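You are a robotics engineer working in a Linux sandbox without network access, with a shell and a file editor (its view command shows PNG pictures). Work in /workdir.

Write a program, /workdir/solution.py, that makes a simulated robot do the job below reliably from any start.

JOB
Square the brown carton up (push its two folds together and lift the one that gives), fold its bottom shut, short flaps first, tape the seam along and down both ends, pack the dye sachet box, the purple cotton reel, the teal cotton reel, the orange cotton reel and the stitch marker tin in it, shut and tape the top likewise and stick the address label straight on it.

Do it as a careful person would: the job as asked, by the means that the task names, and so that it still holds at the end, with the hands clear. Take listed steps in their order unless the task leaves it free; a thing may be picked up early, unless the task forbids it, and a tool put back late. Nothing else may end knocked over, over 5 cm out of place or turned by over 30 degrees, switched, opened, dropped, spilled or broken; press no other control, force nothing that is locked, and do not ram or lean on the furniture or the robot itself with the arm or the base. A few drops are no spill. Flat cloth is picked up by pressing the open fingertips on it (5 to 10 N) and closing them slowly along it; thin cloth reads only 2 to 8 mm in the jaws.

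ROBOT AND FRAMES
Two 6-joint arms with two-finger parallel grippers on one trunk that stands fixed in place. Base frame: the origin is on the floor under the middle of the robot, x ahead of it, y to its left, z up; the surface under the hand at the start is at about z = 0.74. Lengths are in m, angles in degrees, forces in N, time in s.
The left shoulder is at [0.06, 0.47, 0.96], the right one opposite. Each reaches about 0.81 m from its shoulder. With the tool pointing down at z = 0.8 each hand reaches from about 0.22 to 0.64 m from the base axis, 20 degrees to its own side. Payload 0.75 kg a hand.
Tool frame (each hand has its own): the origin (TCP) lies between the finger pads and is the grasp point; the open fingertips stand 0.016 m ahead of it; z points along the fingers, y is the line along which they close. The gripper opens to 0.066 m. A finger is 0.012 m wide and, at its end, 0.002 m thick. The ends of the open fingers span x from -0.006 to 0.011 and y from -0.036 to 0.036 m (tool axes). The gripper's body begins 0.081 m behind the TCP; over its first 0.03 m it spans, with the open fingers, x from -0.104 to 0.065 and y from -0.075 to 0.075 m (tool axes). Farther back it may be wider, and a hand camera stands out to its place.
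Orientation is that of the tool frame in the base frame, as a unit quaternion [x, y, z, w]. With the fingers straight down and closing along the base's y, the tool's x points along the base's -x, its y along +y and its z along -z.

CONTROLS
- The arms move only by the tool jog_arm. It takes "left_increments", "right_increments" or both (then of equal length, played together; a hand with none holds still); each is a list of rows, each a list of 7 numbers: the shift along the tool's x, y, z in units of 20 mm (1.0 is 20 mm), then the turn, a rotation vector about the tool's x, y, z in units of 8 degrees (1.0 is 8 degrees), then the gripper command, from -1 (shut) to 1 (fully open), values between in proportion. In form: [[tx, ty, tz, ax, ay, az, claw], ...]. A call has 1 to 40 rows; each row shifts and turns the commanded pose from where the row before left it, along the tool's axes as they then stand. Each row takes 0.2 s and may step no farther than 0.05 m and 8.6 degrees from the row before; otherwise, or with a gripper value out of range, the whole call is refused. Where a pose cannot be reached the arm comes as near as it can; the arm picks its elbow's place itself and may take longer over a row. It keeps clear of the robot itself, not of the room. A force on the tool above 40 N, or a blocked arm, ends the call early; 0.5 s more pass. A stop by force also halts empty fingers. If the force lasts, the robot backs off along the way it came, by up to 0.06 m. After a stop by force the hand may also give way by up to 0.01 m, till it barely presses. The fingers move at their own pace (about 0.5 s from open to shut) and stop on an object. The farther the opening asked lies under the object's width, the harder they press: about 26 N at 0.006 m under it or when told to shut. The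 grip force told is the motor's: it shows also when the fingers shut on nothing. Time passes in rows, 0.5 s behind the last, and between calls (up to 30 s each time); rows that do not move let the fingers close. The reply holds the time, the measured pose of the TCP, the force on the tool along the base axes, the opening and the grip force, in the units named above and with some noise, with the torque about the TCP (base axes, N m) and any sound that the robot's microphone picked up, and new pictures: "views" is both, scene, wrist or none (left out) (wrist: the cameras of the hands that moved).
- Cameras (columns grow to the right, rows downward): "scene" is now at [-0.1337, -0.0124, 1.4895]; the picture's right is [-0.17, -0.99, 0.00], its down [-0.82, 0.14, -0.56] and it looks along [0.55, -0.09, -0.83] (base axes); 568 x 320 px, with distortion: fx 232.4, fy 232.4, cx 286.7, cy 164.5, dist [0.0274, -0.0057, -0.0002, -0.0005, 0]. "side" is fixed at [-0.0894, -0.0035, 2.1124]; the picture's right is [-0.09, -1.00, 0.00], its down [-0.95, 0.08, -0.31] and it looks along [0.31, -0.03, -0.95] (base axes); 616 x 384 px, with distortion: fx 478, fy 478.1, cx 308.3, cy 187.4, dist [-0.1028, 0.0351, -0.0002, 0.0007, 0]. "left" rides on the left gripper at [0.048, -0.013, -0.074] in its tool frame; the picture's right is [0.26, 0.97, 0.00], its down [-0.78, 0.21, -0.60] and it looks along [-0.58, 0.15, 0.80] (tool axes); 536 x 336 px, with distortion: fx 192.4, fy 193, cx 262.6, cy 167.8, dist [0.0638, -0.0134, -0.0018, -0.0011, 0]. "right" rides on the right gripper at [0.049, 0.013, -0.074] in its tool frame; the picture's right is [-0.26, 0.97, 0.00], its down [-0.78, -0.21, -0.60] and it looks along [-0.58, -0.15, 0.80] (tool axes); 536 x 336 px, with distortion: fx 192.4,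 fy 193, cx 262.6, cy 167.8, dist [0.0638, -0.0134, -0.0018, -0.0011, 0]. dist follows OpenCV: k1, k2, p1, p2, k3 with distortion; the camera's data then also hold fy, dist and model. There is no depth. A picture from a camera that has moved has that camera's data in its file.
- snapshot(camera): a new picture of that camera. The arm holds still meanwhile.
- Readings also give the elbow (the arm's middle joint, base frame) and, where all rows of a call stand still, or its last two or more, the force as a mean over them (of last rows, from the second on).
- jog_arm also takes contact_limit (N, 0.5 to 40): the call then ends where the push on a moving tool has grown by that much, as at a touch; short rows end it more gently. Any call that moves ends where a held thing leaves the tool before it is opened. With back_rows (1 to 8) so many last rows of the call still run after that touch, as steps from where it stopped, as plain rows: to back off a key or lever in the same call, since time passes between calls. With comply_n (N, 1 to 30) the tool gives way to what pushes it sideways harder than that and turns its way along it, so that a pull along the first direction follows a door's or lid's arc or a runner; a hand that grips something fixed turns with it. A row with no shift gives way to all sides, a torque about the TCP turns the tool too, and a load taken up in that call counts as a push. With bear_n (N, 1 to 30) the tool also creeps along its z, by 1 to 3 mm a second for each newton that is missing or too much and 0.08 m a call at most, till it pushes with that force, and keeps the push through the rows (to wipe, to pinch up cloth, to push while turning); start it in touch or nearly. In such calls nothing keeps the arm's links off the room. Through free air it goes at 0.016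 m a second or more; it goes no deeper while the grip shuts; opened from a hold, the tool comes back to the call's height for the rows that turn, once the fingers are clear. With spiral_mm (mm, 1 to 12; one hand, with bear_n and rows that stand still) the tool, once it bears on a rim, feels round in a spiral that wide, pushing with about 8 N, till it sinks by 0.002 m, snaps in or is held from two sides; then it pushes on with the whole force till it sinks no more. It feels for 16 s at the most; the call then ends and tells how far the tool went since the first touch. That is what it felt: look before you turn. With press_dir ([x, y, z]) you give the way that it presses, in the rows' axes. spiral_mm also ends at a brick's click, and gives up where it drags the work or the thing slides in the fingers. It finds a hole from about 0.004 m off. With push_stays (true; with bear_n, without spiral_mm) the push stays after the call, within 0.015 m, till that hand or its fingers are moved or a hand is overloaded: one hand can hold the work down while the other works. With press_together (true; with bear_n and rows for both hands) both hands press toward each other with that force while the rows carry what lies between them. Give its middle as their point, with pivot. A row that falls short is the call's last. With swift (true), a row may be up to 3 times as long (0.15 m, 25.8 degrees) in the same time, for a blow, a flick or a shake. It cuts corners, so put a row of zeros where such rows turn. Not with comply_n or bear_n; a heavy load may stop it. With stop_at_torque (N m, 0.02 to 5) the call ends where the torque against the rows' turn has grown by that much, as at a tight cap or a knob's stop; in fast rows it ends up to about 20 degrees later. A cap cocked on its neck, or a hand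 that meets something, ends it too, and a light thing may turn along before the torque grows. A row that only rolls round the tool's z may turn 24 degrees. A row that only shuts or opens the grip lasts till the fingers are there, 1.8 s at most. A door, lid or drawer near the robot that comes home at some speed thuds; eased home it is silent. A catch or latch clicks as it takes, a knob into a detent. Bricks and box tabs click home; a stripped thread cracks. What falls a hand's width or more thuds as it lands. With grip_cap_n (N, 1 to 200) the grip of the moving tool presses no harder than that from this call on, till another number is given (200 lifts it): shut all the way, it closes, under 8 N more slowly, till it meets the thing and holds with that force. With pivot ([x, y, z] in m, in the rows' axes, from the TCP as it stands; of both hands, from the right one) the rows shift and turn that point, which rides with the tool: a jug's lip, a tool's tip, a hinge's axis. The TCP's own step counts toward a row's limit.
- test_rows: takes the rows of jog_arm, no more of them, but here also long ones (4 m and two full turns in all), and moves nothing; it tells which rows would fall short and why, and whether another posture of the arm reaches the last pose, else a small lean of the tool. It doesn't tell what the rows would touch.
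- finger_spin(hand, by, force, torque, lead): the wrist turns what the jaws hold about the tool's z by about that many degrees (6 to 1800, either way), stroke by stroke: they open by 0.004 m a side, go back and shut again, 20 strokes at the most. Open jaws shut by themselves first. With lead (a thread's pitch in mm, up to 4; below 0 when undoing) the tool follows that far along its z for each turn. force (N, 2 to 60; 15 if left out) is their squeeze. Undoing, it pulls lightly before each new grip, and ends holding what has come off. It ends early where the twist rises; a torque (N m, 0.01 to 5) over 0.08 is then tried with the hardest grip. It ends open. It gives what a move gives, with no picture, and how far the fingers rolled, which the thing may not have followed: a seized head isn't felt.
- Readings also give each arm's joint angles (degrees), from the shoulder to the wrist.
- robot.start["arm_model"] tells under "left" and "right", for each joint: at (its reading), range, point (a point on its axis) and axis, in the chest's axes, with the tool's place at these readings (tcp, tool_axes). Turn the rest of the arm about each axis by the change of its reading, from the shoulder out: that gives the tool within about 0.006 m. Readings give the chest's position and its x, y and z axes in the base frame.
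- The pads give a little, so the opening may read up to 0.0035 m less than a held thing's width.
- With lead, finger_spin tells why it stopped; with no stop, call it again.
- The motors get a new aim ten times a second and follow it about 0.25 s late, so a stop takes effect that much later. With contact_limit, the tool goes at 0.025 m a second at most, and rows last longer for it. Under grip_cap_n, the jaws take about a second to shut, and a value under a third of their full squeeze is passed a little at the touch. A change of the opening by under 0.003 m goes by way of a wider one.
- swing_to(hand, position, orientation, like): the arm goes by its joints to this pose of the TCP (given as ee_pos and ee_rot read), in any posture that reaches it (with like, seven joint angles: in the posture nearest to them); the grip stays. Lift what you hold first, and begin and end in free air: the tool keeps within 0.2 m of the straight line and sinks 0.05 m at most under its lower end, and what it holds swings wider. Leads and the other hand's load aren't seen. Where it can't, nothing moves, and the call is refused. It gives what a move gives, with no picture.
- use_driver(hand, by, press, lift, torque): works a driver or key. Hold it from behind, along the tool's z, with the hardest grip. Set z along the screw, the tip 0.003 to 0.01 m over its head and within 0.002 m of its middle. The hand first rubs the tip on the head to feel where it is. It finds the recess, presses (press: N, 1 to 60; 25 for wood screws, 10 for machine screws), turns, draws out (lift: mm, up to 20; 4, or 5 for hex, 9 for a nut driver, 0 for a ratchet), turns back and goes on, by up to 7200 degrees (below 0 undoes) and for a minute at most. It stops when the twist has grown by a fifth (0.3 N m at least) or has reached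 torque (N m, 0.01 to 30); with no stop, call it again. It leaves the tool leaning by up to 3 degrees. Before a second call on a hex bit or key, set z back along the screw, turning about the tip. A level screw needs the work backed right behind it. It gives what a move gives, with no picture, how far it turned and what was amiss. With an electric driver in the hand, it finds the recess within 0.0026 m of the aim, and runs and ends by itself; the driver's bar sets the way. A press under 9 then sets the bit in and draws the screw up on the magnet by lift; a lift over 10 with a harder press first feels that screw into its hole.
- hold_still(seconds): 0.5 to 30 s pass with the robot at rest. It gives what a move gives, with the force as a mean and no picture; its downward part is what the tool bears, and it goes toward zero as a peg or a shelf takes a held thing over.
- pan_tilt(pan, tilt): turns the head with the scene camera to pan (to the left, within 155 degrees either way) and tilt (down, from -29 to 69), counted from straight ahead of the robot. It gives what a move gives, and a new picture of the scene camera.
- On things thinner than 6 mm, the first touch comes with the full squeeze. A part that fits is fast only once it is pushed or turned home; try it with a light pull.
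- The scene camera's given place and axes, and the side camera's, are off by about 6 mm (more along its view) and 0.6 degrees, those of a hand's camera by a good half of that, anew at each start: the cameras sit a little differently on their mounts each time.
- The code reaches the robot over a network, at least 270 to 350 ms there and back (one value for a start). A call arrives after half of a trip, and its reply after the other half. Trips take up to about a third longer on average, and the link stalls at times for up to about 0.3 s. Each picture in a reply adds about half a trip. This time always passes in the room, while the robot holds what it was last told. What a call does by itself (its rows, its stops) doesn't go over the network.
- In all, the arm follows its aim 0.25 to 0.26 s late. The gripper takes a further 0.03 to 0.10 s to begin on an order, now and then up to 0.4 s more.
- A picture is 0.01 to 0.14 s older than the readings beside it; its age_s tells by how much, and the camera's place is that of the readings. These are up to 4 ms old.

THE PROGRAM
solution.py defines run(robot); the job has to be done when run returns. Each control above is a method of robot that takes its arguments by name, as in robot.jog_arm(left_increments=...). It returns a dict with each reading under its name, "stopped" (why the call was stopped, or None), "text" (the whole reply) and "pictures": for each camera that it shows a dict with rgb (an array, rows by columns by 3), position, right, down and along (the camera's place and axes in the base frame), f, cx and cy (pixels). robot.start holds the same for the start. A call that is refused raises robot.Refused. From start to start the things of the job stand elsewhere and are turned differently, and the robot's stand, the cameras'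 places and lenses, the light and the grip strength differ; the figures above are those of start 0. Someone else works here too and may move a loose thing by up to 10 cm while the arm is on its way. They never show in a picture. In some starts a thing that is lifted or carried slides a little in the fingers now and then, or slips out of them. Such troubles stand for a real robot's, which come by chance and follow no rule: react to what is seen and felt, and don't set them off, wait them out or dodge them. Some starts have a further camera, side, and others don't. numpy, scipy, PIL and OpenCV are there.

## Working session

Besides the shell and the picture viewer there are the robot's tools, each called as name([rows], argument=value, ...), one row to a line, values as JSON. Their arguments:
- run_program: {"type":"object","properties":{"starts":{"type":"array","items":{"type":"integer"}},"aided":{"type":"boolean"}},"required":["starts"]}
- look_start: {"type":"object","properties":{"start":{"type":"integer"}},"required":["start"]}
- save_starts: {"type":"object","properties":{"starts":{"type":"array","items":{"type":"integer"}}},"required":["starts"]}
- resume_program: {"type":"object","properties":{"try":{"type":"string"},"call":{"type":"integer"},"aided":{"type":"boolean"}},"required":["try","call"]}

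Start 0 reads:
time_s: 0.0
left_ee_pos: [0.3274, 0.1322, 1.0163]
left_ee_rot: [0.002, 1.0, 0.006, -0.005]
left_wrist_force: [0.9, 0.1, 0.6]
left_wrist_torque: [0.02, 0.03, 0.0]
left_opening: 0.066
left_grasp_force: 0.1
left_joint angles: [51.6, 14.8, 0.0, 78.8, 0.0, 87.3, 51.4]
left_elbow: [0.143, 0.3651, 1.235]
right_ee_pos: [0.3251, -0.1369, 1.0246]
right_ee_rot: [-0.002, 1.0, -0.006, -0.004]
right_wrist_force: [-0.3, 0.9, -0.1]
right_wrist_torque: [0.0, -0.03, -0.02]
right_opening: 0.066
right_grasp_force: 0.0
right_joint angles: [51.5, 13.7, 0.0, 78.8, 0.0, 88.4, 51.2]
right_elbow: [0.14, -0.3689, 1.2369]
chest position: [-0.0, -0.0, 0.96]
chest axes: [[1.0, -0.0002, 0.0], [0.0002, 1.0, 0.0], [0.0, 0.0, 1.0]]
head pan, tilt: [-9.6, 56.0]
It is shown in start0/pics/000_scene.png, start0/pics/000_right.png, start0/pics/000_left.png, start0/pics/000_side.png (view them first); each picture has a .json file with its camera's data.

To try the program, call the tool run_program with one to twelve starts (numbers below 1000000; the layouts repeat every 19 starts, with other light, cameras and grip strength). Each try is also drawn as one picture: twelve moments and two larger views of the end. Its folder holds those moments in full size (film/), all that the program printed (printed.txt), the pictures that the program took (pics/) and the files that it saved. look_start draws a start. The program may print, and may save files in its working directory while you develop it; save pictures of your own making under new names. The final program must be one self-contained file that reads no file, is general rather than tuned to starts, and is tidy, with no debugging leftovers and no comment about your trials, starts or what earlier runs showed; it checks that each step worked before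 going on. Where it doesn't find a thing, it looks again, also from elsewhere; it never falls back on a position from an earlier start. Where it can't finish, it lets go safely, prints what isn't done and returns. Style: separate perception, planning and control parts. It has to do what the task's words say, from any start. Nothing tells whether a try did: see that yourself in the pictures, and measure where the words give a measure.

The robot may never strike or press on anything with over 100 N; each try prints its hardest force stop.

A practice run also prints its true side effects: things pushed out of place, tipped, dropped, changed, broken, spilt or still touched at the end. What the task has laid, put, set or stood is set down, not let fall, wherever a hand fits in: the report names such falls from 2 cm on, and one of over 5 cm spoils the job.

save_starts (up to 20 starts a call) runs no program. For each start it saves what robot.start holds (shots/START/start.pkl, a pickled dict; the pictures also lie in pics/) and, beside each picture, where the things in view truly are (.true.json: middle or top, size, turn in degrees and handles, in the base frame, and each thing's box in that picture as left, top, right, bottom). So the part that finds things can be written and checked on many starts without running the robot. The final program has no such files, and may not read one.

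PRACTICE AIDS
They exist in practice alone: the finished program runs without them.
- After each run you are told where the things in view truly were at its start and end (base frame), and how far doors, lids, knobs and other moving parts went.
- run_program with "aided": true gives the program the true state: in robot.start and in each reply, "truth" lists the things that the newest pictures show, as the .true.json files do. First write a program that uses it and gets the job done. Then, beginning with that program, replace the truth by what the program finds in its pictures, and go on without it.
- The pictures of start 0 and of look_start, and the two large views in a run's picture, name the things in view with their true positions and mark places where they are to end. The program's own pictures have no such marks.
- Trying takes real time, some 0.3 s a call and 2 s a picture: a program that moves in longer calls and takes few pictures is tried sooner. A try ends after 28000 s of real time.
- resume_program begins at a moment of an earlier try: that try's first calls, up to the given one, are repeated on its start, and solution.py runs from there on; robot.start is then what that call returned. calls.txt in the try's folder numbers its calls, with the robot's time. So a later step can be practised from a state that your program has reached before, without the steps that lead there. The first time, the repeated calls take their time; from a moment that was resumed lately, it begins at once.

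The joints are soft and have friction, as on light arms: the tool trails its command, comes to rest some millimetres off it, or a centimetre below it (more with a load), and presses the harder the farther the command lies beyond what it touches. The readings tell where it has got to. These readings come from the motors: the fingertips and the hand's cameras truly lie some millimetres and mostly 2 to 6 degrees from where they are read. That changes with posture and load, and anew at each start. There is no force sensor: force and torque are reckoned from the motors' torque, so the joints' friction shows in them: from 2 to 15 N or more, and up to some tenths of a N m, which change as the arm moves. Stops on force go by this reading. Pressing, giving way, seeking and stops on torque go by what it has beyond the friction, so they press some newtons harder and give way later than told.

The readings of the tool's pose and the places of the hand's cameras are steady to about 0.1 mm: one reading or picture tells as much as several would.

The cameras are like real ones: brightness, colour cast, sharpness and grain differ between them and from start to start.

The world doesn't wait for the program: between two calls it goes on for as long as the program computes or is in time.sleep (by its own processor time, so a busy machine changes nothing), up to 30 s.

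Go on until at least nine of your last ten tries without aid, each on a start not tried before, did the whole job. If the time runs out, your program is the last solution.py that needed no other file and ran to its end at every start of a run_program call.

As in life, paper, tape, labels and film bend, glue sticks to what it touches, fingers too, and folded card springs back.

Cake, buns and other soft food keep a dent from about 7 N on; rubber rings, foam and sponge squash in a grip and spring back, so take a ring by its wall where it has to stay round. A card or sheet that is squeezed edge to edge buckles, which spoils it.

```bash
cd /workdir; ls -laR . | head -50; nproc; free -g; python3 -V; python3 -c "import cv2, scipy, numpy; print(cv2.__version__, scipy.__version__, numpy.__version__)"; pip list 2>/dev/null
```

```text
.:
total 16
drwxr-xr-x  4 agent agent 4096 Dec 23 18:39 .
drwxr-xr-x 22 root  root  4096 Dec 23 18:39 ..
drwxr-xr-x  2 agent agent 4096 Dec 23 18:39 pics
drwxr-xr-x  3 agent agent 4096 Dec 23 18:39 start0

./pics:
total 8
drwxr-xr-x 2 agent agent 4096 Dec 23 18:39 .
drwxr-xr-x 4 agent agent 4096 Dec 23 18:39 ..

./start0:
total 12
drwxr-xr-x 3 agent agent 4096 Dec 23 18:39 .
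drwxr-xr-x 4 agent agent 4096 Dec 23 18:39 ..
drwxr-xr-x 2 agent agent 4096 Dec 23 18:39 pics

./start0/pics:
total 1048
drwxr-xr-x 2 agent agent   4096 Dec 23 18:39 .
drwxr-xr-x 3 agent agent   4096 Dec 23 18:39 ..
-rw-r--r-- 1 agent agent    278 Jan  1  1970 000_left.json
-rw-r--r-- 1 agent agent 246713 Jan  1  1970 000_left.png
-rw-r--r-- 1 agent agent    280 Jan  1  1970 000_right.json
-rw-r--r-- 1 agent agent 248009 Jan  1  1970 000_right.png
-rw-r--r-- 1 agent agent    281 Jan  1  1970 000_scene.json
-rw-r--r-- 1 agent agent 240997 Jan  1  1970 000_scene.png
-rw-r--r-- 1 agent agent    280 Jan  1  1970 000_side.json
-rw-r--r-- 1 agent agent 306834 Jan  1  1970 000_side.png
2
               total        used        free      shared  buff/cache   available
Mem:               3           0           3           0           0           3
Swap:              0           0           0
Python 3.13.15
4.12.0 1.16.1 2.3.5
```

View /workdir/start0/pics/000_scene.png

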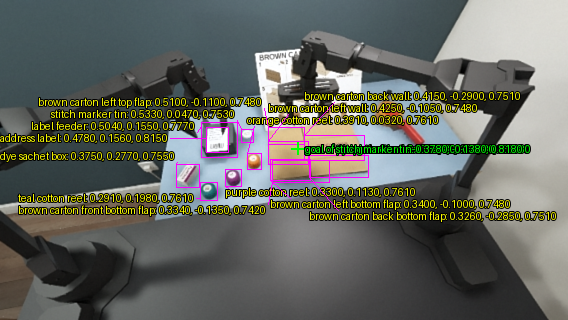

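View /workdir/start0/pics/000_side.png

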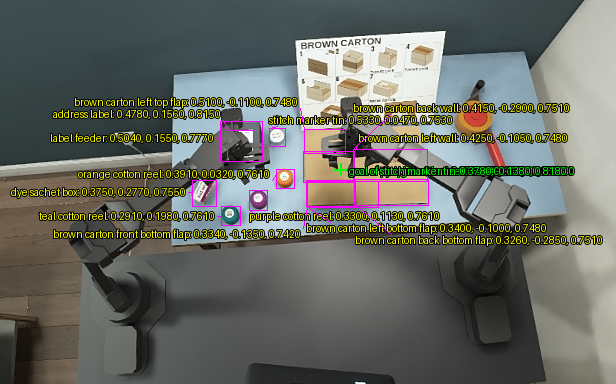

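View /workdir/start0/pics/000_left.png

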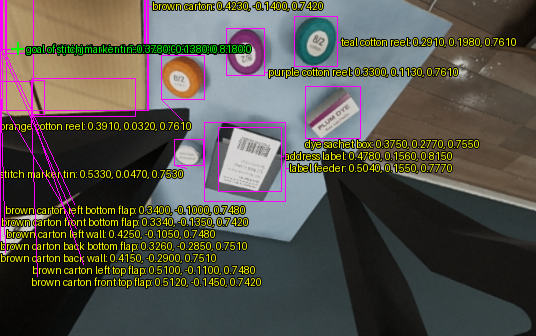

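View /workdir/start0/pics/000_right.png

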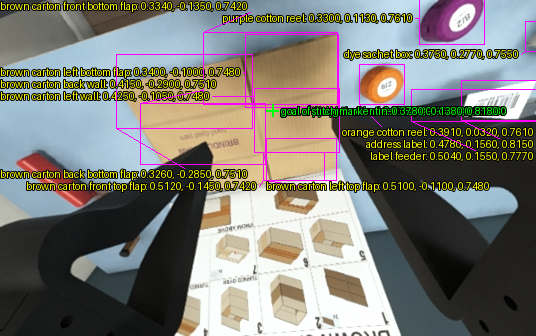

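save_starts(starts=[0,1,2,3,4,5,6,7,8,9,10,11,12,13,14,15,16,17,18])

```text
shots/0: start.pkl, pics/000_scene.true.json, pics/000_right.true.json, pics/000_left.true.json, pics/000_side.true.json
shots/1: start.pkl, pics/000_scene.true.json, pics/000_right.true.json, pics/000_left.true.json, pics/000_side.true.json
shots/2: start.pkl, pics/000_scene.true.json, pics/000_right.true.json, pics/000_left.true.json, pics/000_side.true.json
shots/3: start.pkl, pics/000_scene.true.json, pics/000_right.true.json, pics/000_left.true.json, pics/000_side.true.json
shots/4: start.pkl, pics/000_scene.true.json, pics/000_right.true.json, pics/000_left.true.json, pics/000_side.true.json
shots/5: start.pkl, pics/000_scene.true.json, pics/000_right.true.json, pics/000_left.true.json, pics/000_side.true.json
shots/6: start.pkl, pics/000_scene.true.json, pics/000_right.true.json, pics/000_left.true.json, pics/000_side.true.json
shots/7: start.pkl, pics/000_scene.true.json, pics/000_right.true.json, pics/000_left.true.json, pics/000_side.true.json
shots/8: start.pkl, pics/000_scene.true.json, pics/000_right.true.json, pics/000_left.true.json, pics/000_side.true.json
shots/9: start.pkl, pics/000_scene.true.json, pics/000_right.true.json, pics/000_left.true.json, pics/000_side.true.json
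shots/10: start.pkl, pics/000_scene.true.json, pics/000_right.true.json, pics/000_left.true.json, pics/000_side.true.json
shots/11: start.pkl, pics/000_scene.true.json, pics/000_right.true.json, pics/000_left.true.json, pics/000_side.true.json
shots/12: start.pkl, pics/000_scene.true.json, pics/000_right.true.json, pics/000_left.true.json, pics/000_side.true.json
shots/13: start.pkl, pics/000_scene.true.json, pics/000_right.true.json, pics/000_left.true.json, pics/000_side.true.json
shots/14: start.pkl, pics/000_scene.true.json, pics/000_right.true.json, pics/000_left.true.json, pics/000_side.true.json
shots/15: start.pkl, pics/000_scene.true.json, pics/000_right.true.json, pics/000_left.true.json, pics/000_side.true.json
shots/16: start.pkl, pics/000_scene.true.json, pics/000_right.true.json, pics/000_left.true.json, pics/000_side.true.json
shots/17: start.pkl, pics/000_scene.true.json, pics/000_right.true.json, pics/000_left.true.json, pics/000_side.true.json
shots/18: start.pkl, pics/000_scene.true.json, pics/000_right.true.json, pics/000_left.true.json, pics/000_side.true.json
```

```bash
cd /workdir; cat start0/pics/*.json; ls -R shots | head -40
```

```text
{"position": [0.2796, 0.1181, 1.0913], "right": [-0.2513, 0.9678, 0.0157], "down": [0.7821, 0.1934, 0.5924], "along": [0.5702, 0.1612, -0.8055], "f": 192.4, "cx": 262.6, "cy": 167.8, "fy": 193.0, "dist": [0.0638, -0.0134, -0.0018, -0.0011, 0], "model": "radial", "age_s": 0.024}{"position": [0.2775, -0.1223, 1.0991], "right": [0.2529, 0.9674, -0.0119], "down": [0.7814, -0.197, 0.5921], "along": [0.5704, -0.1591, -0.8058], "f": 192.4, "cx": 262.6, "cy": 167.8, "fy": 193.0, "dist": [0.0638, -0.0134, -0.0018, -0.0011, 0], "model": "radial", "age_s": 0.025}{"position": [-0.1337, -0.0124, 1.4895], "right": [-0.1674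, -0.9859, 0.0], "down": [-0.8174, 0.1388, -0.5592], "along": [0.5513, -0.0936, -0.8291], "f": 232.4, "cx": 286.7, "cy": 164.5, "fy": 232.4, "dist": [0.0274, -0.0057, -0.0002, -0.0005, 0], "model": "radial", "age_s": 0.037}{"position": [-0.0894, -0.0035, 2.1124], "right": [-0.0872, -0.9962, 0.0], "down": [-0.9469, 0.0829, -0.3107], "along": [0.3095, -0.0271, -0.9505], "f": 478.0, "cx": 308.3, "cy": 187.4, "fy": 478.1, "dist": [-0.1028, 0.0351, -0.0002, 0.0007, 0], "model": "radial", "age_s": 0.041}shots:
0
1
10
11
12
13
14
15
16
17
18
2
3
4
5
6
7
8
9

shots/0:
pics
start.pkl

shots/0/pics:
000_left.json
000_left.png
000_left.true.json
000_right.json
000_right.png
000_right.true.json
000_scene.json
000_scene.png
000_scene.true.json
000_side.json
000_side.png
000_side.true.json

shots/1:
```

```bash
cd /workdir; cat shots/0/pics/000_side.true.json; echo; python3 -c "
import pickle
s=pickle.load(open('shots/0/start.pkl','rb'))
for k,v in s.items():
    if k=='pictures':
        for c,p in v.items(): print(c,{a:(b if a!='rgb' else b.shape) for a,b in p.items()})
    else: print(k,':',v)
"
```

```text
{"time_s": 0.0, "things": [{"name": "brown carton", "centre": [0.423, -0.14, 0.742], "size": [0.22, 0.101, 0.004], "yaw": -93.0, "tilt": 0, "foot_top_z": [0.74, 0.743]}, {"name": "dye sachet box", "centre": [0.375, 0.277, 0.755], "size": [0.075, 0.04, 0.03], "yaw": 152.0, "tilt": 0, "foot_top_z": [0.74, 0.77], "box": [192, 180, 216, 206]}, {"name": "brown carton inside", "top": [0.378, -0.138, 0.818], "size": [0.208, 0.138], "yaw": -93.0}, {"name": "purple cotton reel", "centre": [0.33, 0.113, 0.761], "size": [0.049, 0.049, 0.042], "yaw": -58.0, "tilt": 0, "foot_top_z": [0.74, 0.782], "box": [249, 190, 267, 210]}, {"name": "teal cotton reel", "centre": [0.291, 0.198, 0.761], "size":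 [0.049, 0.049, 0.042], "yaw": 88.0, "tilt": 0, "foot_top_z": [0.74, 0.782], "box": [221, 206, 240, 225]}, {"name": "orange cotton reel", "centre": [0.391, 0.032, 0.761], "size": [0.049, 0.049, 0.042], "yaw": 100.0, "tilt": 0, "foot_top_z": [0.74, 0.782], "box": [276, 169, 294, 188]}, {"name": "stitch marker tin", "centre": [0.533, 0.047, 0.753], "size": [0.049, 0.049, 0.026], "yaw": 99.0, "tilt": 0, "foot_top_z": [0.74, 0.766], "box": [269, 128, 285, 146]}, {"name": "address label", "centre": [0.478, 0.156, 0.815], "size": [0.076, 0.114, 0.0], "yaw": -92.0, "tilt": 0, "foot_top_z": [0.814, 0.816], "box": [227, 130, 253, 161]}, {"name": "brown carton left bottom flap", "centre": [0.34, -0.1, 0.748], "handles": [[0.309, -0.123, 0.749]], "moves": "turns", "axis": [-0.06, -1.0, 0.03], "pivot": [0.378, -0.102, 0.748], "now": 0.0, "shut_open": [90.0, 0.0], "box": [306, 180, 354, 206]}, {"name": "brown carton front bottom flap", "centre": [0.334, -0.135, 0.742], "handles": [[0.306, -0.098, 0.742]], "moves": "turns", "axis": [0.06, 1.0, 0.0], "pivot": [0.372, -0.137, 0.742], "now": 0.0, "shut_open": [90.0, 0.0], "box": [307, 181, 378, 207]}, {"name": "brown carton left wall", "centre": [0.425, -0.105, 0.748], "moves": "turns", "axis": [-1.0, 0.06, 0.0], "pivot": [0.421, -0.18, 0.749], "now": 2.0, "shut_open": [90.0, 0.0], "box": [303, 151, 354, 182]}, {"name": "label feeder", "centre": [0.504, 0.155, 0.777], "size": [0.12, 0.118, 0.075], "yaw": -92.0, "tilt": 0, "foot_top_z": [0.74, 0.815], "box": [220, 121, 262, 161]}, {"name": "brown carton back bottom flap", "centre": [0.326, -0.285, 0.751], "handles": [[0.294, -0.319, 0.751]], "moves": "turns", "axis": [-0.06, -1.0, 0.0], "pivot": [0.364, -0.287, 0.751], "now": 0.0, "shut_open": [90.0, 0.0], "box": [355, 179, 428, 205]}, {"name":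 "brown carton back wall", "centre": [0.415, -0.29, 0.751], "moves": "turns", "axis": [-1.0, 0.06, 0.0], "pivot": [0.409, -0.4, 0.749], "now": 178.0, "shut_open": [90.0, 0.0], "box": [353, 149, 427, 181]}, {"name": "brown carton left top flap", "centre": [0.51, -0.11, 0.748], "handles": [[0.539, -0.111, 0.748]], "moves": "turns", "axis": [0.06, 1.0, -0.03], "pivot": [0.472, -0.108, 0.748], "now": 0.0, "shut_open": [90.0, 0.0], "box": [304, 129, 345, 153]}, {"name": "brown carton front top flap", "centre": [0.512, -0.145, 0.742], "handles": [[0.541, -0.147, 0.742]], "moves": "turns", "axis": [-0.06, -1.0, 0.0], "pivot": [0.474, -0.143, 0.742], "now": 0.0, "shut_open": [90.0, 0.0]}]}
stopped : None
text : time_s: 0.0
left_ee_pos: [0.3274, 0.1322, 1.0163]
left_ee_rot: [0.002, 1.0, 0.006, -0.005]
left_wrist_force: [0.9, 0.1, 0.6]
left_wrist_torque: [0.02, 0.03, 0.0]
left_opening: 0.066
left_grasp_force: 0.1
left_joint angles: [51.6, 14.8, 0.0, 78.8, 0.0, 87.3, 51.4]
left_elbow: [0.143, 0.3651, 1.235]
right_ee_pos: [0.3251, -0.1369, 1.0246]
right_ee_rot: [-0.002, 1.0, -0.006, -0.004]
right_wrist_force: [-0.3, 0.9, -0.1]
right_wrist_torque: [0.0, -0.03, -0.02]
right_opening: 0.066
right_grasp_force: 0.0
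right_joint angles: [51.5, 13.7, 0.0, 78.8, 0.0, 88.4, 51.2]
right_elbow: [0.14, -0.3689, 1.2369]
chest position: [-0.0, -0.0, 0.96]
chest axes: [[1.0, -0.0002, 0.0], [0.0002, 1.0, 0.0], [0.0, 0.0, 1.0]]
head pan, tilt: [-9.6, 56.0]
time_s : 0.0
left_ee_pos : [0.3274, 0.1322, 1.0163]
left_ee_rot : [0.002, 1.0, 0.006, -0.005]
left_wrist_force : [0.9, 0.1, 0.6]
left_wrist_torque : [0.02, 0.03, 0.0]
left_opening : 0.066
left_grasp_force : 0.1
left_joint angles : [51.6, 14.8, 0.0, 78.8, 0.0, 87.3, 51.4]
left_elbow : [0.143, 0.3651, 1.235]
right_ee_pos : [0.3251, -0.1369, 1.0246]
right_ee_rot : [-0.002, 1.0, -0.006, -0.004]
right_wrist_force : [-0.3, 0.9, -0.1]
right_wrist_torque : [0.0, -0.03, -0.02]
right_opening : 0.066
right_grasp_force : 0.0
right_joint angles : [51.5, 13.7, 0.0, 78.8, 0.0, 88.4, 51.2]
right_elbow : [0.14, -0.3689, 1.2369]
chest position : [-0.0, -0.0, 0.96]
chest axes : [[1.0, -0.0002, 0.0], [0.0002, 1.0, 0.0], [0.0, 0.0, 1.0]]
head pan, tilt : [-9.6, 56.0]
scene {'position': array([-0.1337, -0.0124,  1.4895]), 'right': array([-0.1674, -0.9859,  0.    ]), 'down': array([-0.8174,  0.1388, -0.5592]), 'along': array([ 0.5513, -0.0936, -0.8291]), 'f': 232.4, 'cx': 286.7, 'cy': 164.5, 'fy': 232.4, 'dist': array([ 0.0274, -0.0057, -0.0002, -0.0005,  0.    ]), 'model': 'radial', 'age_s': 0.037, 'rgb': (320, 568, 3)}
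right {'position': array([ 0.2775, -0.1223,  1.0991]), 'right': array([ 0.2529,  0.9674, -0.0119]), 'down': array([ 0.7814, -0.197 ,  0.5921]), 'along': array([ 0.5704, -0.1591, -0.8058]), 'f': 192.4, 'cx': 262.6, 'cy': 167.8, 'fy': 193.0, 'dist': array([ 0.0638, -0.0134, -0.0018, -0.0011,  0.    ]), 'model': 'radial', 'age_s': 0.025, 'rgb': (336, 536, 3)}
left {'position': array([0.2796, 0.1181, 1.0913]), 'right': array([-0.2513,  0.9678,  0.0157]), 'down': array([0.7821, 0.1934, 0.5924]), 'along': array([ 0.5702,  0.1612, -0.8055]), 'f': 192.4, 'cx': 262.6, 'cy': 167.8, 'fy': 193.0, 'dist': array([ 0.0638, -0.0134, -0.0018, -0.0011,  0.    ]), 'model': 'radial', 'age_s': 0.024, 'rgb': (336, 536, 3)}
side {'position': array([-0.0894, -0.0035,  2.1124]), 'right': array([-0.0872, -0.9962,  0.    ]), 'down': array([-0.9469,  0.0829, -0.3107]), 'along': array([ 0.3095, -0.0271, -0.9505]), 'f': 478.0, 'cx': 308.3, 'cy': 187.4, 'fy': 478.1, 'dist': array([-0.1028,  0.0351, -0.0002,  0.0007,  0.    ]), 'model': 'radial', 'age_s': 0.041, 'rgb': (384, 616, 3)}
arm_model : {'left': {'at': [51.62, 14.83, 0.0, 78.77, -0.01, 87.28, 51.37], 'range': [[-175.0, 175.0], [-104.0, 70.0], [0.0, 0.0], [2.0, 178.0], [-175.0, 175.0], [-105.0, 126.0], [-175.0, 175.0]], 'point': [[0.06, 0.47, -0.0481], [0.06, 0.47, 0.0], [0.06, 0.47, 0.0], [0.1434, 0.3647, 0.2748], [0.2673, 0.2082, 0.2622], [0.3293, 0.13, 0.2559], [0.3283, 0.1312, 0.1512]], 'axis': [[0.0, 0.0, -1.0], [0.7839, 0.6209, 0.0], [0.0, 0.0, 0.0], [0.7839, 0.6209, 0.0], [-0.6196, 0.7824, 0.0628], [0.7839, 0.6209, 0.0002], [0.0093, -0.0122, 0.9999]], 'slides': [False, False, False, False, False, False, False], 'tcp': [0.3275, 0.1324, 0.0562], 'tool_axes': [[-1.0, 0.0036, 0.0086], [0.0037, 0.9999, 0.0121], [-0.0086, 0.0122, -0.9999]]}, 'right':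 {'at': [51.5, 13.7, 0.0, 78.78, -0.03, 88.35, 51.22], 'range': [[-175.0, 175.0], [-104.0, 70.0], [0.0, 0.0], [2.0, 178.0], [-175.0, 175.0], [-105.0, 126.0], [-175.0, 175.0]], 'point': [[0.06, -0.47, -0.048], [0.06, -0.47, 0.0], [0.06, -0.47, 0.0], [0.1403, -0.3691, 0.2774], [0.2646, -0.2127, 0.2687], [0.3268, -0.1346, 0.2643], [0.3259, -0.1358, 0.1596]], 'axis': [[0.0, 0.0, 1.0], [-0.7826, 0.6225, 0.0], [0.0, 0.0, 0.0], [-0.7826, 0.6225, 0.0], [0.6219, 0.7819, -0.0434], [-0.7826, 0.6225, -0.0005], [-0.0087, -0.0118, -0.9999]], 'slides': [False, False, False, False, False, False, False], 'tcp': [0.3252, -0.1369, 0.0646], 'tool_axes': [[-1.0, -0.004, 0.008], [-0.0041, 0.9999, -0.0117], [-0.0079, -0.0118, -0.9999]]}}
```

```bash
cd /workdir; mkdir -p tools view; cat > tools/up.py <<'E'
import sys
from PIL import Image
# usage: up.py src dst scale [l t r b]
im=Image.open(sys.argv[1]).convert('RGB')
s=float(sys.argv[3])
if len(sys.argv)>4: im=im.crop(tuple(int(a) for a in sys.argv[4:8]))
im.resize((int(im.width*s),int(im.height*s)),Image.LANCZOS).save(sys.argv[2])
E
python3 tools/up.py shots/0/pics/000_side.png view/a.png 4 160 20 560 260
python3 tools/up.py shots/0/pics/000_right.png view/b.png 2.5
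python3 tools/up.py shots/0/pics/000_left.png view/c.png 2.5
python3 - <<'E'
import json,glob
for s in range(19):
    th={}
    for f in glob.glob(f'shots/{s}/pics/*.true.json'):
        for t in json.load(open(f))['things']: th[t['name']]=t
    print('start',s)
    for n,t in th.items():
        if 'moves' in t: continue
        print('   ',n,t.get('centre',t.get('top')),t['size'],t['yaw'])
E
```

```text
start 0
    brown carton [0.423, -0.14, 0.742] [0.22, 0.101, 0.004] -93.0
    dye sachet box [0.375, 0.277, 0.755] [0.075, 0.04, 0.03] 152.0
    brown carton inside [0.378, -0.138, 0.818] [0.208, 0.138] -93.0
    purple cotton reel [0.33, 0.113, 0.761] [0.049, 0.049, 0.042] -58.0
    teal cotton reel [0.291, 0.198, 0.761] [0.049, 0.049, 0.042] 88.0
    orange cotton reel [0.391, 0.032, 0.761] [0.049, 0.049, 0.042] 100.0
    stitch marker tin [0.533, 0.047, 0.753] [0.049, 0.049, 0.026] 99.0
    address label [0.478, 0.156, 0.815] [0.076, 0.114, 0.0] -92.0
    label feeder [0.504, 0.155, 0.777] [0.12, 0.118, 0.075] -92.0
start 1
    brown carton [0.309, -0.041, 0.742] [0.22, 0.101, 0.004] -99.0
    dye sachet box [0.361, 0.315, 0.755] [0.075, 0.04, 0.03] 94.0
    brown carton inside [0.265, -0.034, 0.818] [0.208, 0.138] -99.0
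    purple cotton reel [0.277, 0.151, 0.761] [0.049, 0.049, 0.042] -111.0
    teal cotton reel [0.248, 0.369, 0.761] [0.049, 0.049, 0.042] 143.0
    orange cotton reel [0.364, 0.137, 0.761] [0.049, 0.049, 0.042] 84.0
    stitch marker tin [0.268, 0.247, 0.753] [0.049, 0.049, 0.026] 105.0
    address label [0.476, 0.234, 0.815] [0.076, 0.114, 0.0] -94.0
start 2
    brown carton [0.374, -0.109, 0.742] [0.22, 0.101, 0.004] -90.0
    dye sachet box [0.275, 0.239, 0.755] [0.075, 0.04, 0.03] -164.0
    brown carton inside [0.329, -0.109, 0.818] [0.208, 0.138] -90.0
    purple cotton reel [0.298, 0.109, 0.761] [0.049, 0.049, 0.042] 97.0
    teal cotton reel [0.398, 0.306, 0.761] [0.049, 0.049, 0.042] -82.0
    orange cotton reel [0.381, 0.105, 0.761] [0.049, 0.049, 0.042] -106.0
    stitch marker tin [0.467, 0.058, 0.753] [0.049, 0.049, 0.026] 30.0
    address label [0.462, 0.18, 0.815] [0.076, 0.114, 0.0] -90.0
start 3
    brown carton [0.342, -0.245, 0.742] [0.22, 0.101, 0.004] -90.0
    dye sachet box [0.337, 0.106, 0.755] [0.075, 0.04, 0.03] 144.0
    brown carton inside [0.297, -0.245, 0.818] [0.208, 0.138] -90.0
    purple cotton reel [0.311, 0.19, 0.761] [0.049, 0.049, 0.042] -174.0
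    teal cotton reel [0.237, 0.03, 0.761] [0.049, 0.049, 0.042] -80.0
    orange cotton reel [0.364, -0.047, 0.761] [0.049, 0.049, 0.042] -165.0
    stitch marker tin [0.432, -0.097, 0.753] [0.049, 0.049, 0.026] 177.0
    address label [0.462, 0.03, 0.815] [0.076, 0.114, 0.0] -90.0
    label feeder [0.488, 0.03, 0.777] [0.12, 0.118, 0.075] -90.0
start 4
    dye sachet box [0.397, 0.239, 0.755] [0.075, 0.04, 0.03] -101.0
    brown carton inside [0.294, -0.227, 0.818] [0.208, 0.138] -73.0
    purple cotton reel [0.323, -0.002, 0.761] [0.049, 0.049, 0.042] -87.0
    teal cotton reel [0.276, 0.072, 0.761] [0.049, 0.049, 0.042] -81.0
    orange cotton reel [0.405, 0.013, 0.761] [0.049, 0.049, 0.042] -78.0
    stitch marker tin [0.485, 0.241, 0.753] [0.049, 0.049, 0.026] 11.0
    address label [0.497, 0.077, 0.815] [0.076, 0.114, 0.0] -97.0
    label feeder [0.523, 0.073, 0.777] [0.12, 0.118, 0.075] -97.0
start 5
    dye sachet box [0.286, 0.185, 0.755] [0.075, 0.04, 0.03] -95.0
    brown carton inside [0.222, -0.266, 0.818] [0.208, 0.138] -83.0
    purple cotton reel [0.216, -0.069, 0.761] [0.049, 0.049, 0.042] -74.0
    teal cotton reel [0.415, -0.072, 0.761] [0.049, 0.049, 0.042] 74.0
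    orange cotton reel [0.32, -0.032, 0.761] [0.049, 0.049, 0.042] -102.0
    stitch marker tin [0.341, 0.087, 0.753] [0.049, 0.049, 0.026] 126.0
    address label [0.45, 0.11, 0.815] [0.076, 0.114, 0.0] -65.0
    label feeder [0.473, 0.121, 0.777] [0.12, 0.118, 0.075] -65.0
start 6
    dye sachet box [0.313, 0.285, 0.755] [0.075, 0.04, 0.03] -116.0
    brown carton inside [0.254, -0.166, 0.818] [0.208, 0.138] -92.0
    purple cotton reel [0.429, 0.284, 0.761] [0.049, 0.049, 0.042] -66.0
    teal cotton reel [0.257, 0.033, 0.761] [0.049, 0.049, 0.042] 114.0
    orange cotton reel [0.341, 0.02, 0.761] [0.049, 0.049, 0.042] 35.0
    stitch marker tin [0.298, 0.162, 0.753] [0.049, 0.049, 0.026] 166.0
    address label [0.47, 0.099, 0.815] [0.076, 0.114, 0.0] -81.0
    label feeder [0.496, 0.103, 0.777] [0.12, 0.118, 0.075] -81.0
    leaflet [0.601, -0.2, 0.873] [0.42, 0.193, 0.265] -86.0
start 7
    brown carton [0.384, -0.147, 0.742] [0.22, 0.101, 0.004] -87.0
    dye sachet box [0.479, 0.086, 0.755] [0.075, 0.04, 0.03] 13.0
    brown carton inside [0.339, -0.15, 0.818] [0.208, 0.138] -87.0
    purple cotton reel [0.435, 0.207, 0.761] [0.049, 0.049, 0.042] 22.0
    teal cotton reel [0.33, 0.345, 0.761] [0.049, 0.049, 0.042] 56.0
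    orange cotton reel [0.286, 0.041, 0.761] [0.049, 0.049, 0.042] -88.0
    stitch marker tin [0.408, 0.306, 0.753] [0.049, 0.049, 0.026] 84.0
    address label [0.528, 0.201, 0.815] [0.076, 0.114, 0.0] -90.0
    label feeder [0.554, 0.201, 0.777] [0.12, 0.118, 0.075] -90.0
start 8
    brown carton [0.33, -0.031, 0.742] [0.22, 0.101, 0.004] -82.0
    dye sachet box [0.327, 0.301, 0.755] [0.075, 0.04, 0.03] 46.0
    brown carton inside [0.286, -0.037, 0.818] [0.208, 0.138] -82.0
    purple cotton reel [0.389, 0.135, 0.761] [0.049, 0.049, 0.042] -165.0
    teal cotton reel [0.306, 0.188, 0.761] [0.049, 0.049, 0.042] -169.0
    orange cotton reel [0.511, 0.022, 0.761] [0.049, 0.049, 0.042] -91.0
    stitch marker tin [0.431, 0.209, 0.753] [0.049, 0.049, 0.026] -177.0
    address label [0.579, 0.136, 0.815] [0.076, 0.114, 0.0] -98.0
start 9
    dye sachet box [0.258, 0.37, 0.755] [0.075, 0.04, 0.03] -95.0
    brown carton inside [0.297, -0.045, 0.818] [0.208, 0.138] -90.0
    purple cotton reel [0.348, 0.229, 0.761] [0.049, 0.049, 0.042] -4.0
    teal cotton reel [0.403, 0.117, 0.761] [0.049, 0.049, 0.042] 169.0
    orange cotton reel [0.293, 0.116, 0.761] [0.049, 0.049, 0.042] 87.0
    stitch marker tin [0.363, 0.39, 0.753] [0.049, 0.049, 0.026] 113.0
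    address label [0.462, 0.23, 0.815] [0.076, 0.114, 0.0] -90.0
    label feeder [0.488, 0.23, 0.777] [0.12, 0.118, 0.075] -90.0
start 10
    brown carton [0.392, -0.195, 0.742] [0.22, 0.101, 0.004] -90.0
    dye sachet box [0.415, 0.146, 0.755] [0.075, 0.04, 0.03] -175.0
    brown carton inside [0.347, -0.195, 0.818] [0.208, 0.138] -90.0
    purple cotton reel [0.404, 0.007, 0.761] [0.049, 0.049, 0.042] 70.0
    teal cotton reel [0.302, 0.127, 0.761] [0.049, 0.049, 0.042] -179.0
    orange cotton reel [0.474, 0.215, 0.761] [0.049, 0.049, 0.042] 111.0
    stitch marker tin [0.329, 0.013, 0.753] [0.049, 0.049, 0.026] 104.0
    address label [0.512, 0.08, 0.815] [0.076, 0.114, 0.0] -90.0
start 11
    brown carton [0.362, -0.177, 0.742] [0.22, 0.101, 0.004] -84.0
    dye sachet box [0.53, 0.242, 0.755] [0.075, 0.04, 0.03] -79.0
    brown carton inside [0.318, -0.182, 0.818] [0.208, 0.138] -84.0
    purple cotton reel [0.271, 0.013, 0.761] [0.049, 0.049, 0.042] 67.0
    teal cotton reel [0.408, 0.294, 0.761] [0.049, 0.049, 0.042] -115.0
    orange cotton reel [0.369, 0.082, 0.761] [0.049, 0.049, 0.042] -10.0
    stitch marker tin [0.37, 0.16, 0.753] [0.049, 0.049, 0.026] -8.0
    address label [0.485, 0.098, 0.815] [0.076, 0.114, 0.0] -108.0
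    label feeder [0.509, 0.09, 0.777] [0.12, 0.118, 0.075] -108.0
start 12
    brown carton [0.35, -0.147, 0.742] [0.22, 0.101, 0.004] -78.0
    dye sachet box [0.258, 0.274, 0.755] [0.075, 0.04, 0.03] 161.0
    brown carton inside [0.306, -0.156, 0.818] [0.208, 0.138] -78.0
    purple cotton reel [0.383, 0.226, 0.761] [0.049, 0.049, 0.042] -56.0
    teal cotton reel [0.248, 0.042, 0.761] [0.049, 0.049, 0.042] -80.0
    orange cotton reel [0.39, 0.015, 0.761] [0.049, 0.049, 0.042] 96.0
    stitch marker tin [0.363, 0.102, 0.753] [0.049, 0.049, 0.026] -30.0
    address label [0.484, 0.084, 0.815] [0.076, 0.114, 0.0] -96.0
    label feeder [0.51, 0.081, 0.777] [0.12, 0.118, 0.075] -96.0
start 13
    brown carton [0.336, -0.261, 0.742] [0.22, 0.101, 0.004] -90.0
    dye sachet box [0.304, 0.121, 0.755] [0.075, 0.04, 0.03] 20.0
    brown carton inside [0.291, -0.261, 0.818] [0.208, 0.138] -90.0
    purple cotton reel [0.333, -0.08, 0.761] [0.049, 0.049, 0.042] 81.0
    teal cotton reel [0.295, 0.229, 0.761] [0.049, 0.049, 0.042] -146.0
    orange cotton reel [0.408, 0.098, 0.761] [0.049, 0.049, 0.042] 88.0
    stitch marker tin [0.255, -0.018, 0.753] [0.049, 0.049, 0.026] -139.0
    address label [0.476, -0.028, 0.815] [0.076, 0.114, 0.0] -83.0
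    label feeder [0.502, -0.025, 0.777] [0.12, 0.118, 0.075] -83.0
start 14
    brown carton [0.345, -0.122, 0.742] [0.22, 0.101, 0.004] -87.0
    dye sachet box [0.406, 0.216, 0.755] [0.075, 0.04, 0.03] 13.0
    brown carton inside [0.3, -0.124, 0.818] [0.208, 0.138] -87.0
    purple cotton reel [0.274, 0.055, 0.761] [0.049, 0.049, 0.042] -64.0
    teal cotton reel [0.297, 0.171, 0.761] [0.049, 0.049, 0.042] 1.0
    orange cotton reel [0.378, 0.115, 0.761] [0.049, 0.049, 0.042] -141.0
    stitch marker tin [0.439, 0.308, 0.753] [0.049, 0.049, 0.026] 134.0
    address label [0.525, 0.182, 0.815] [0.076, 0.114, 0.0] -105.0
start 15
    brown carton [0.442, -0.045, 0.742] [0.22, 0.101, 0.004] -90.0
    dye sachet box [0.449, 0.183, 0.755] [0.075, 0.04, 0.03] 10.0
    brown carton inside [0.397, -0.045, 0.818] [0.208, 0.138] -90.0
    purple cotton reel [0.362, 0.306, 0.761] [0.049, 0.049, 0.042] -159.0
    teal cotton reel [0.337, 0.23, 0.761] [0.049, 0.049, 0.042] -80.0
    orange cotton reel [0.479, 0.308, 0.761] [0.049, 0.049, 0.042] -128.0
    stitch marker tin [0.38, 0.399, 0.753] [0.049, 0.049, 0.026] 77.0
    address label [0.562, 0.23, 0.815] [0.076, 0.114, 0.0] -90.0
start 16
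    brown carton [0.343, -0.254, 0.742] [0.22, 0.101, 0.004] -86.0
    dye sachet box [0.274, 0.121, 0.755] [0.075, 0.04, 0.03] -52.0
    brown carton inside [0.299, -0.257, 0.818] [0.208, 0.138] -86.0
    purple cotton reel [0.356, -0.051, 0.761] [0.049, 0.049, 0.042] 141.0
    teal cotton reel [0.42, 0.211, 0.761] [0.049, 0.049, 0.042] 5.0
    orange cotton reel [0.364, 0.099, 0.761] [0.049, 0.049, 0.042] 16.0
    stitch marker tin [0.263, -0.082, 0.753] [0.049, 0.049, 0.026] 171.0
    address label [0.525, -0.014, 0.815] [0.076, 0.114, 0.0] -74.0
start 17
    brown carton [0.375, -0.176, 0.742] [0.22, 0.101, 0.004] -87.0
    dye sachet box [0.454, 0.089, 0.755] [0.075, 0.04, 0.03] 164.0
    brown carton inside [0.33, -0.179, 0.818] [0.208, 0.138] -87.0
    purple cotton reel [0.359, 0.183, 0.761] [0.049, 0.049, 0.042] 49.0
    teal cotton reel [0.449, 0.201, 0.761] [0.049, 0.049, 0.042] -4.0
    orange cotton reel [0.566, 0.244, 0.761] [0.049, 0.049, 0.042] 87.0
    stitch marker tin [0.347, 0.038, 0.753] [0.049, 0.049, 0.026] -125.0
    address label [0.588, 0.122, 0.815] [0.076, 0.114, 0.0] -110.0
    label feeder [0.613, 0.113, 0.777] [0.12, 0.118, 0.075] -110.0
start 18
    brown carton [0.314, -0.103, 0.742] [0.22, 0.101, 0.004] -99.0
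    dye sachet box [0.238, 0.268, 0.755] [0.075, 0.04, 0.03] -109.0
    brown carton inside [0.27, -0.096, 0.818] [0.208, 0.138] -99.0
    purple cotton reel [0.237, 0.088, 0.761] [0.049, 0.049, 0.042] -87.0
    teal cotton reel [0.388, 0.237, 0.761] [0.049, 0.049, 0.042] 24.0
    orange cotton reel [0.377, 0.098, 0.761] [0.049, 0.049, 0.042] 18.0
    stitch marker tin [0.265, 0.168, 0.753] [0.049, 0.049, 0.026] -7.0
    address label [0.526, 0.14, 0.815] [0.076, 0.114, 0.0] -89.0
```

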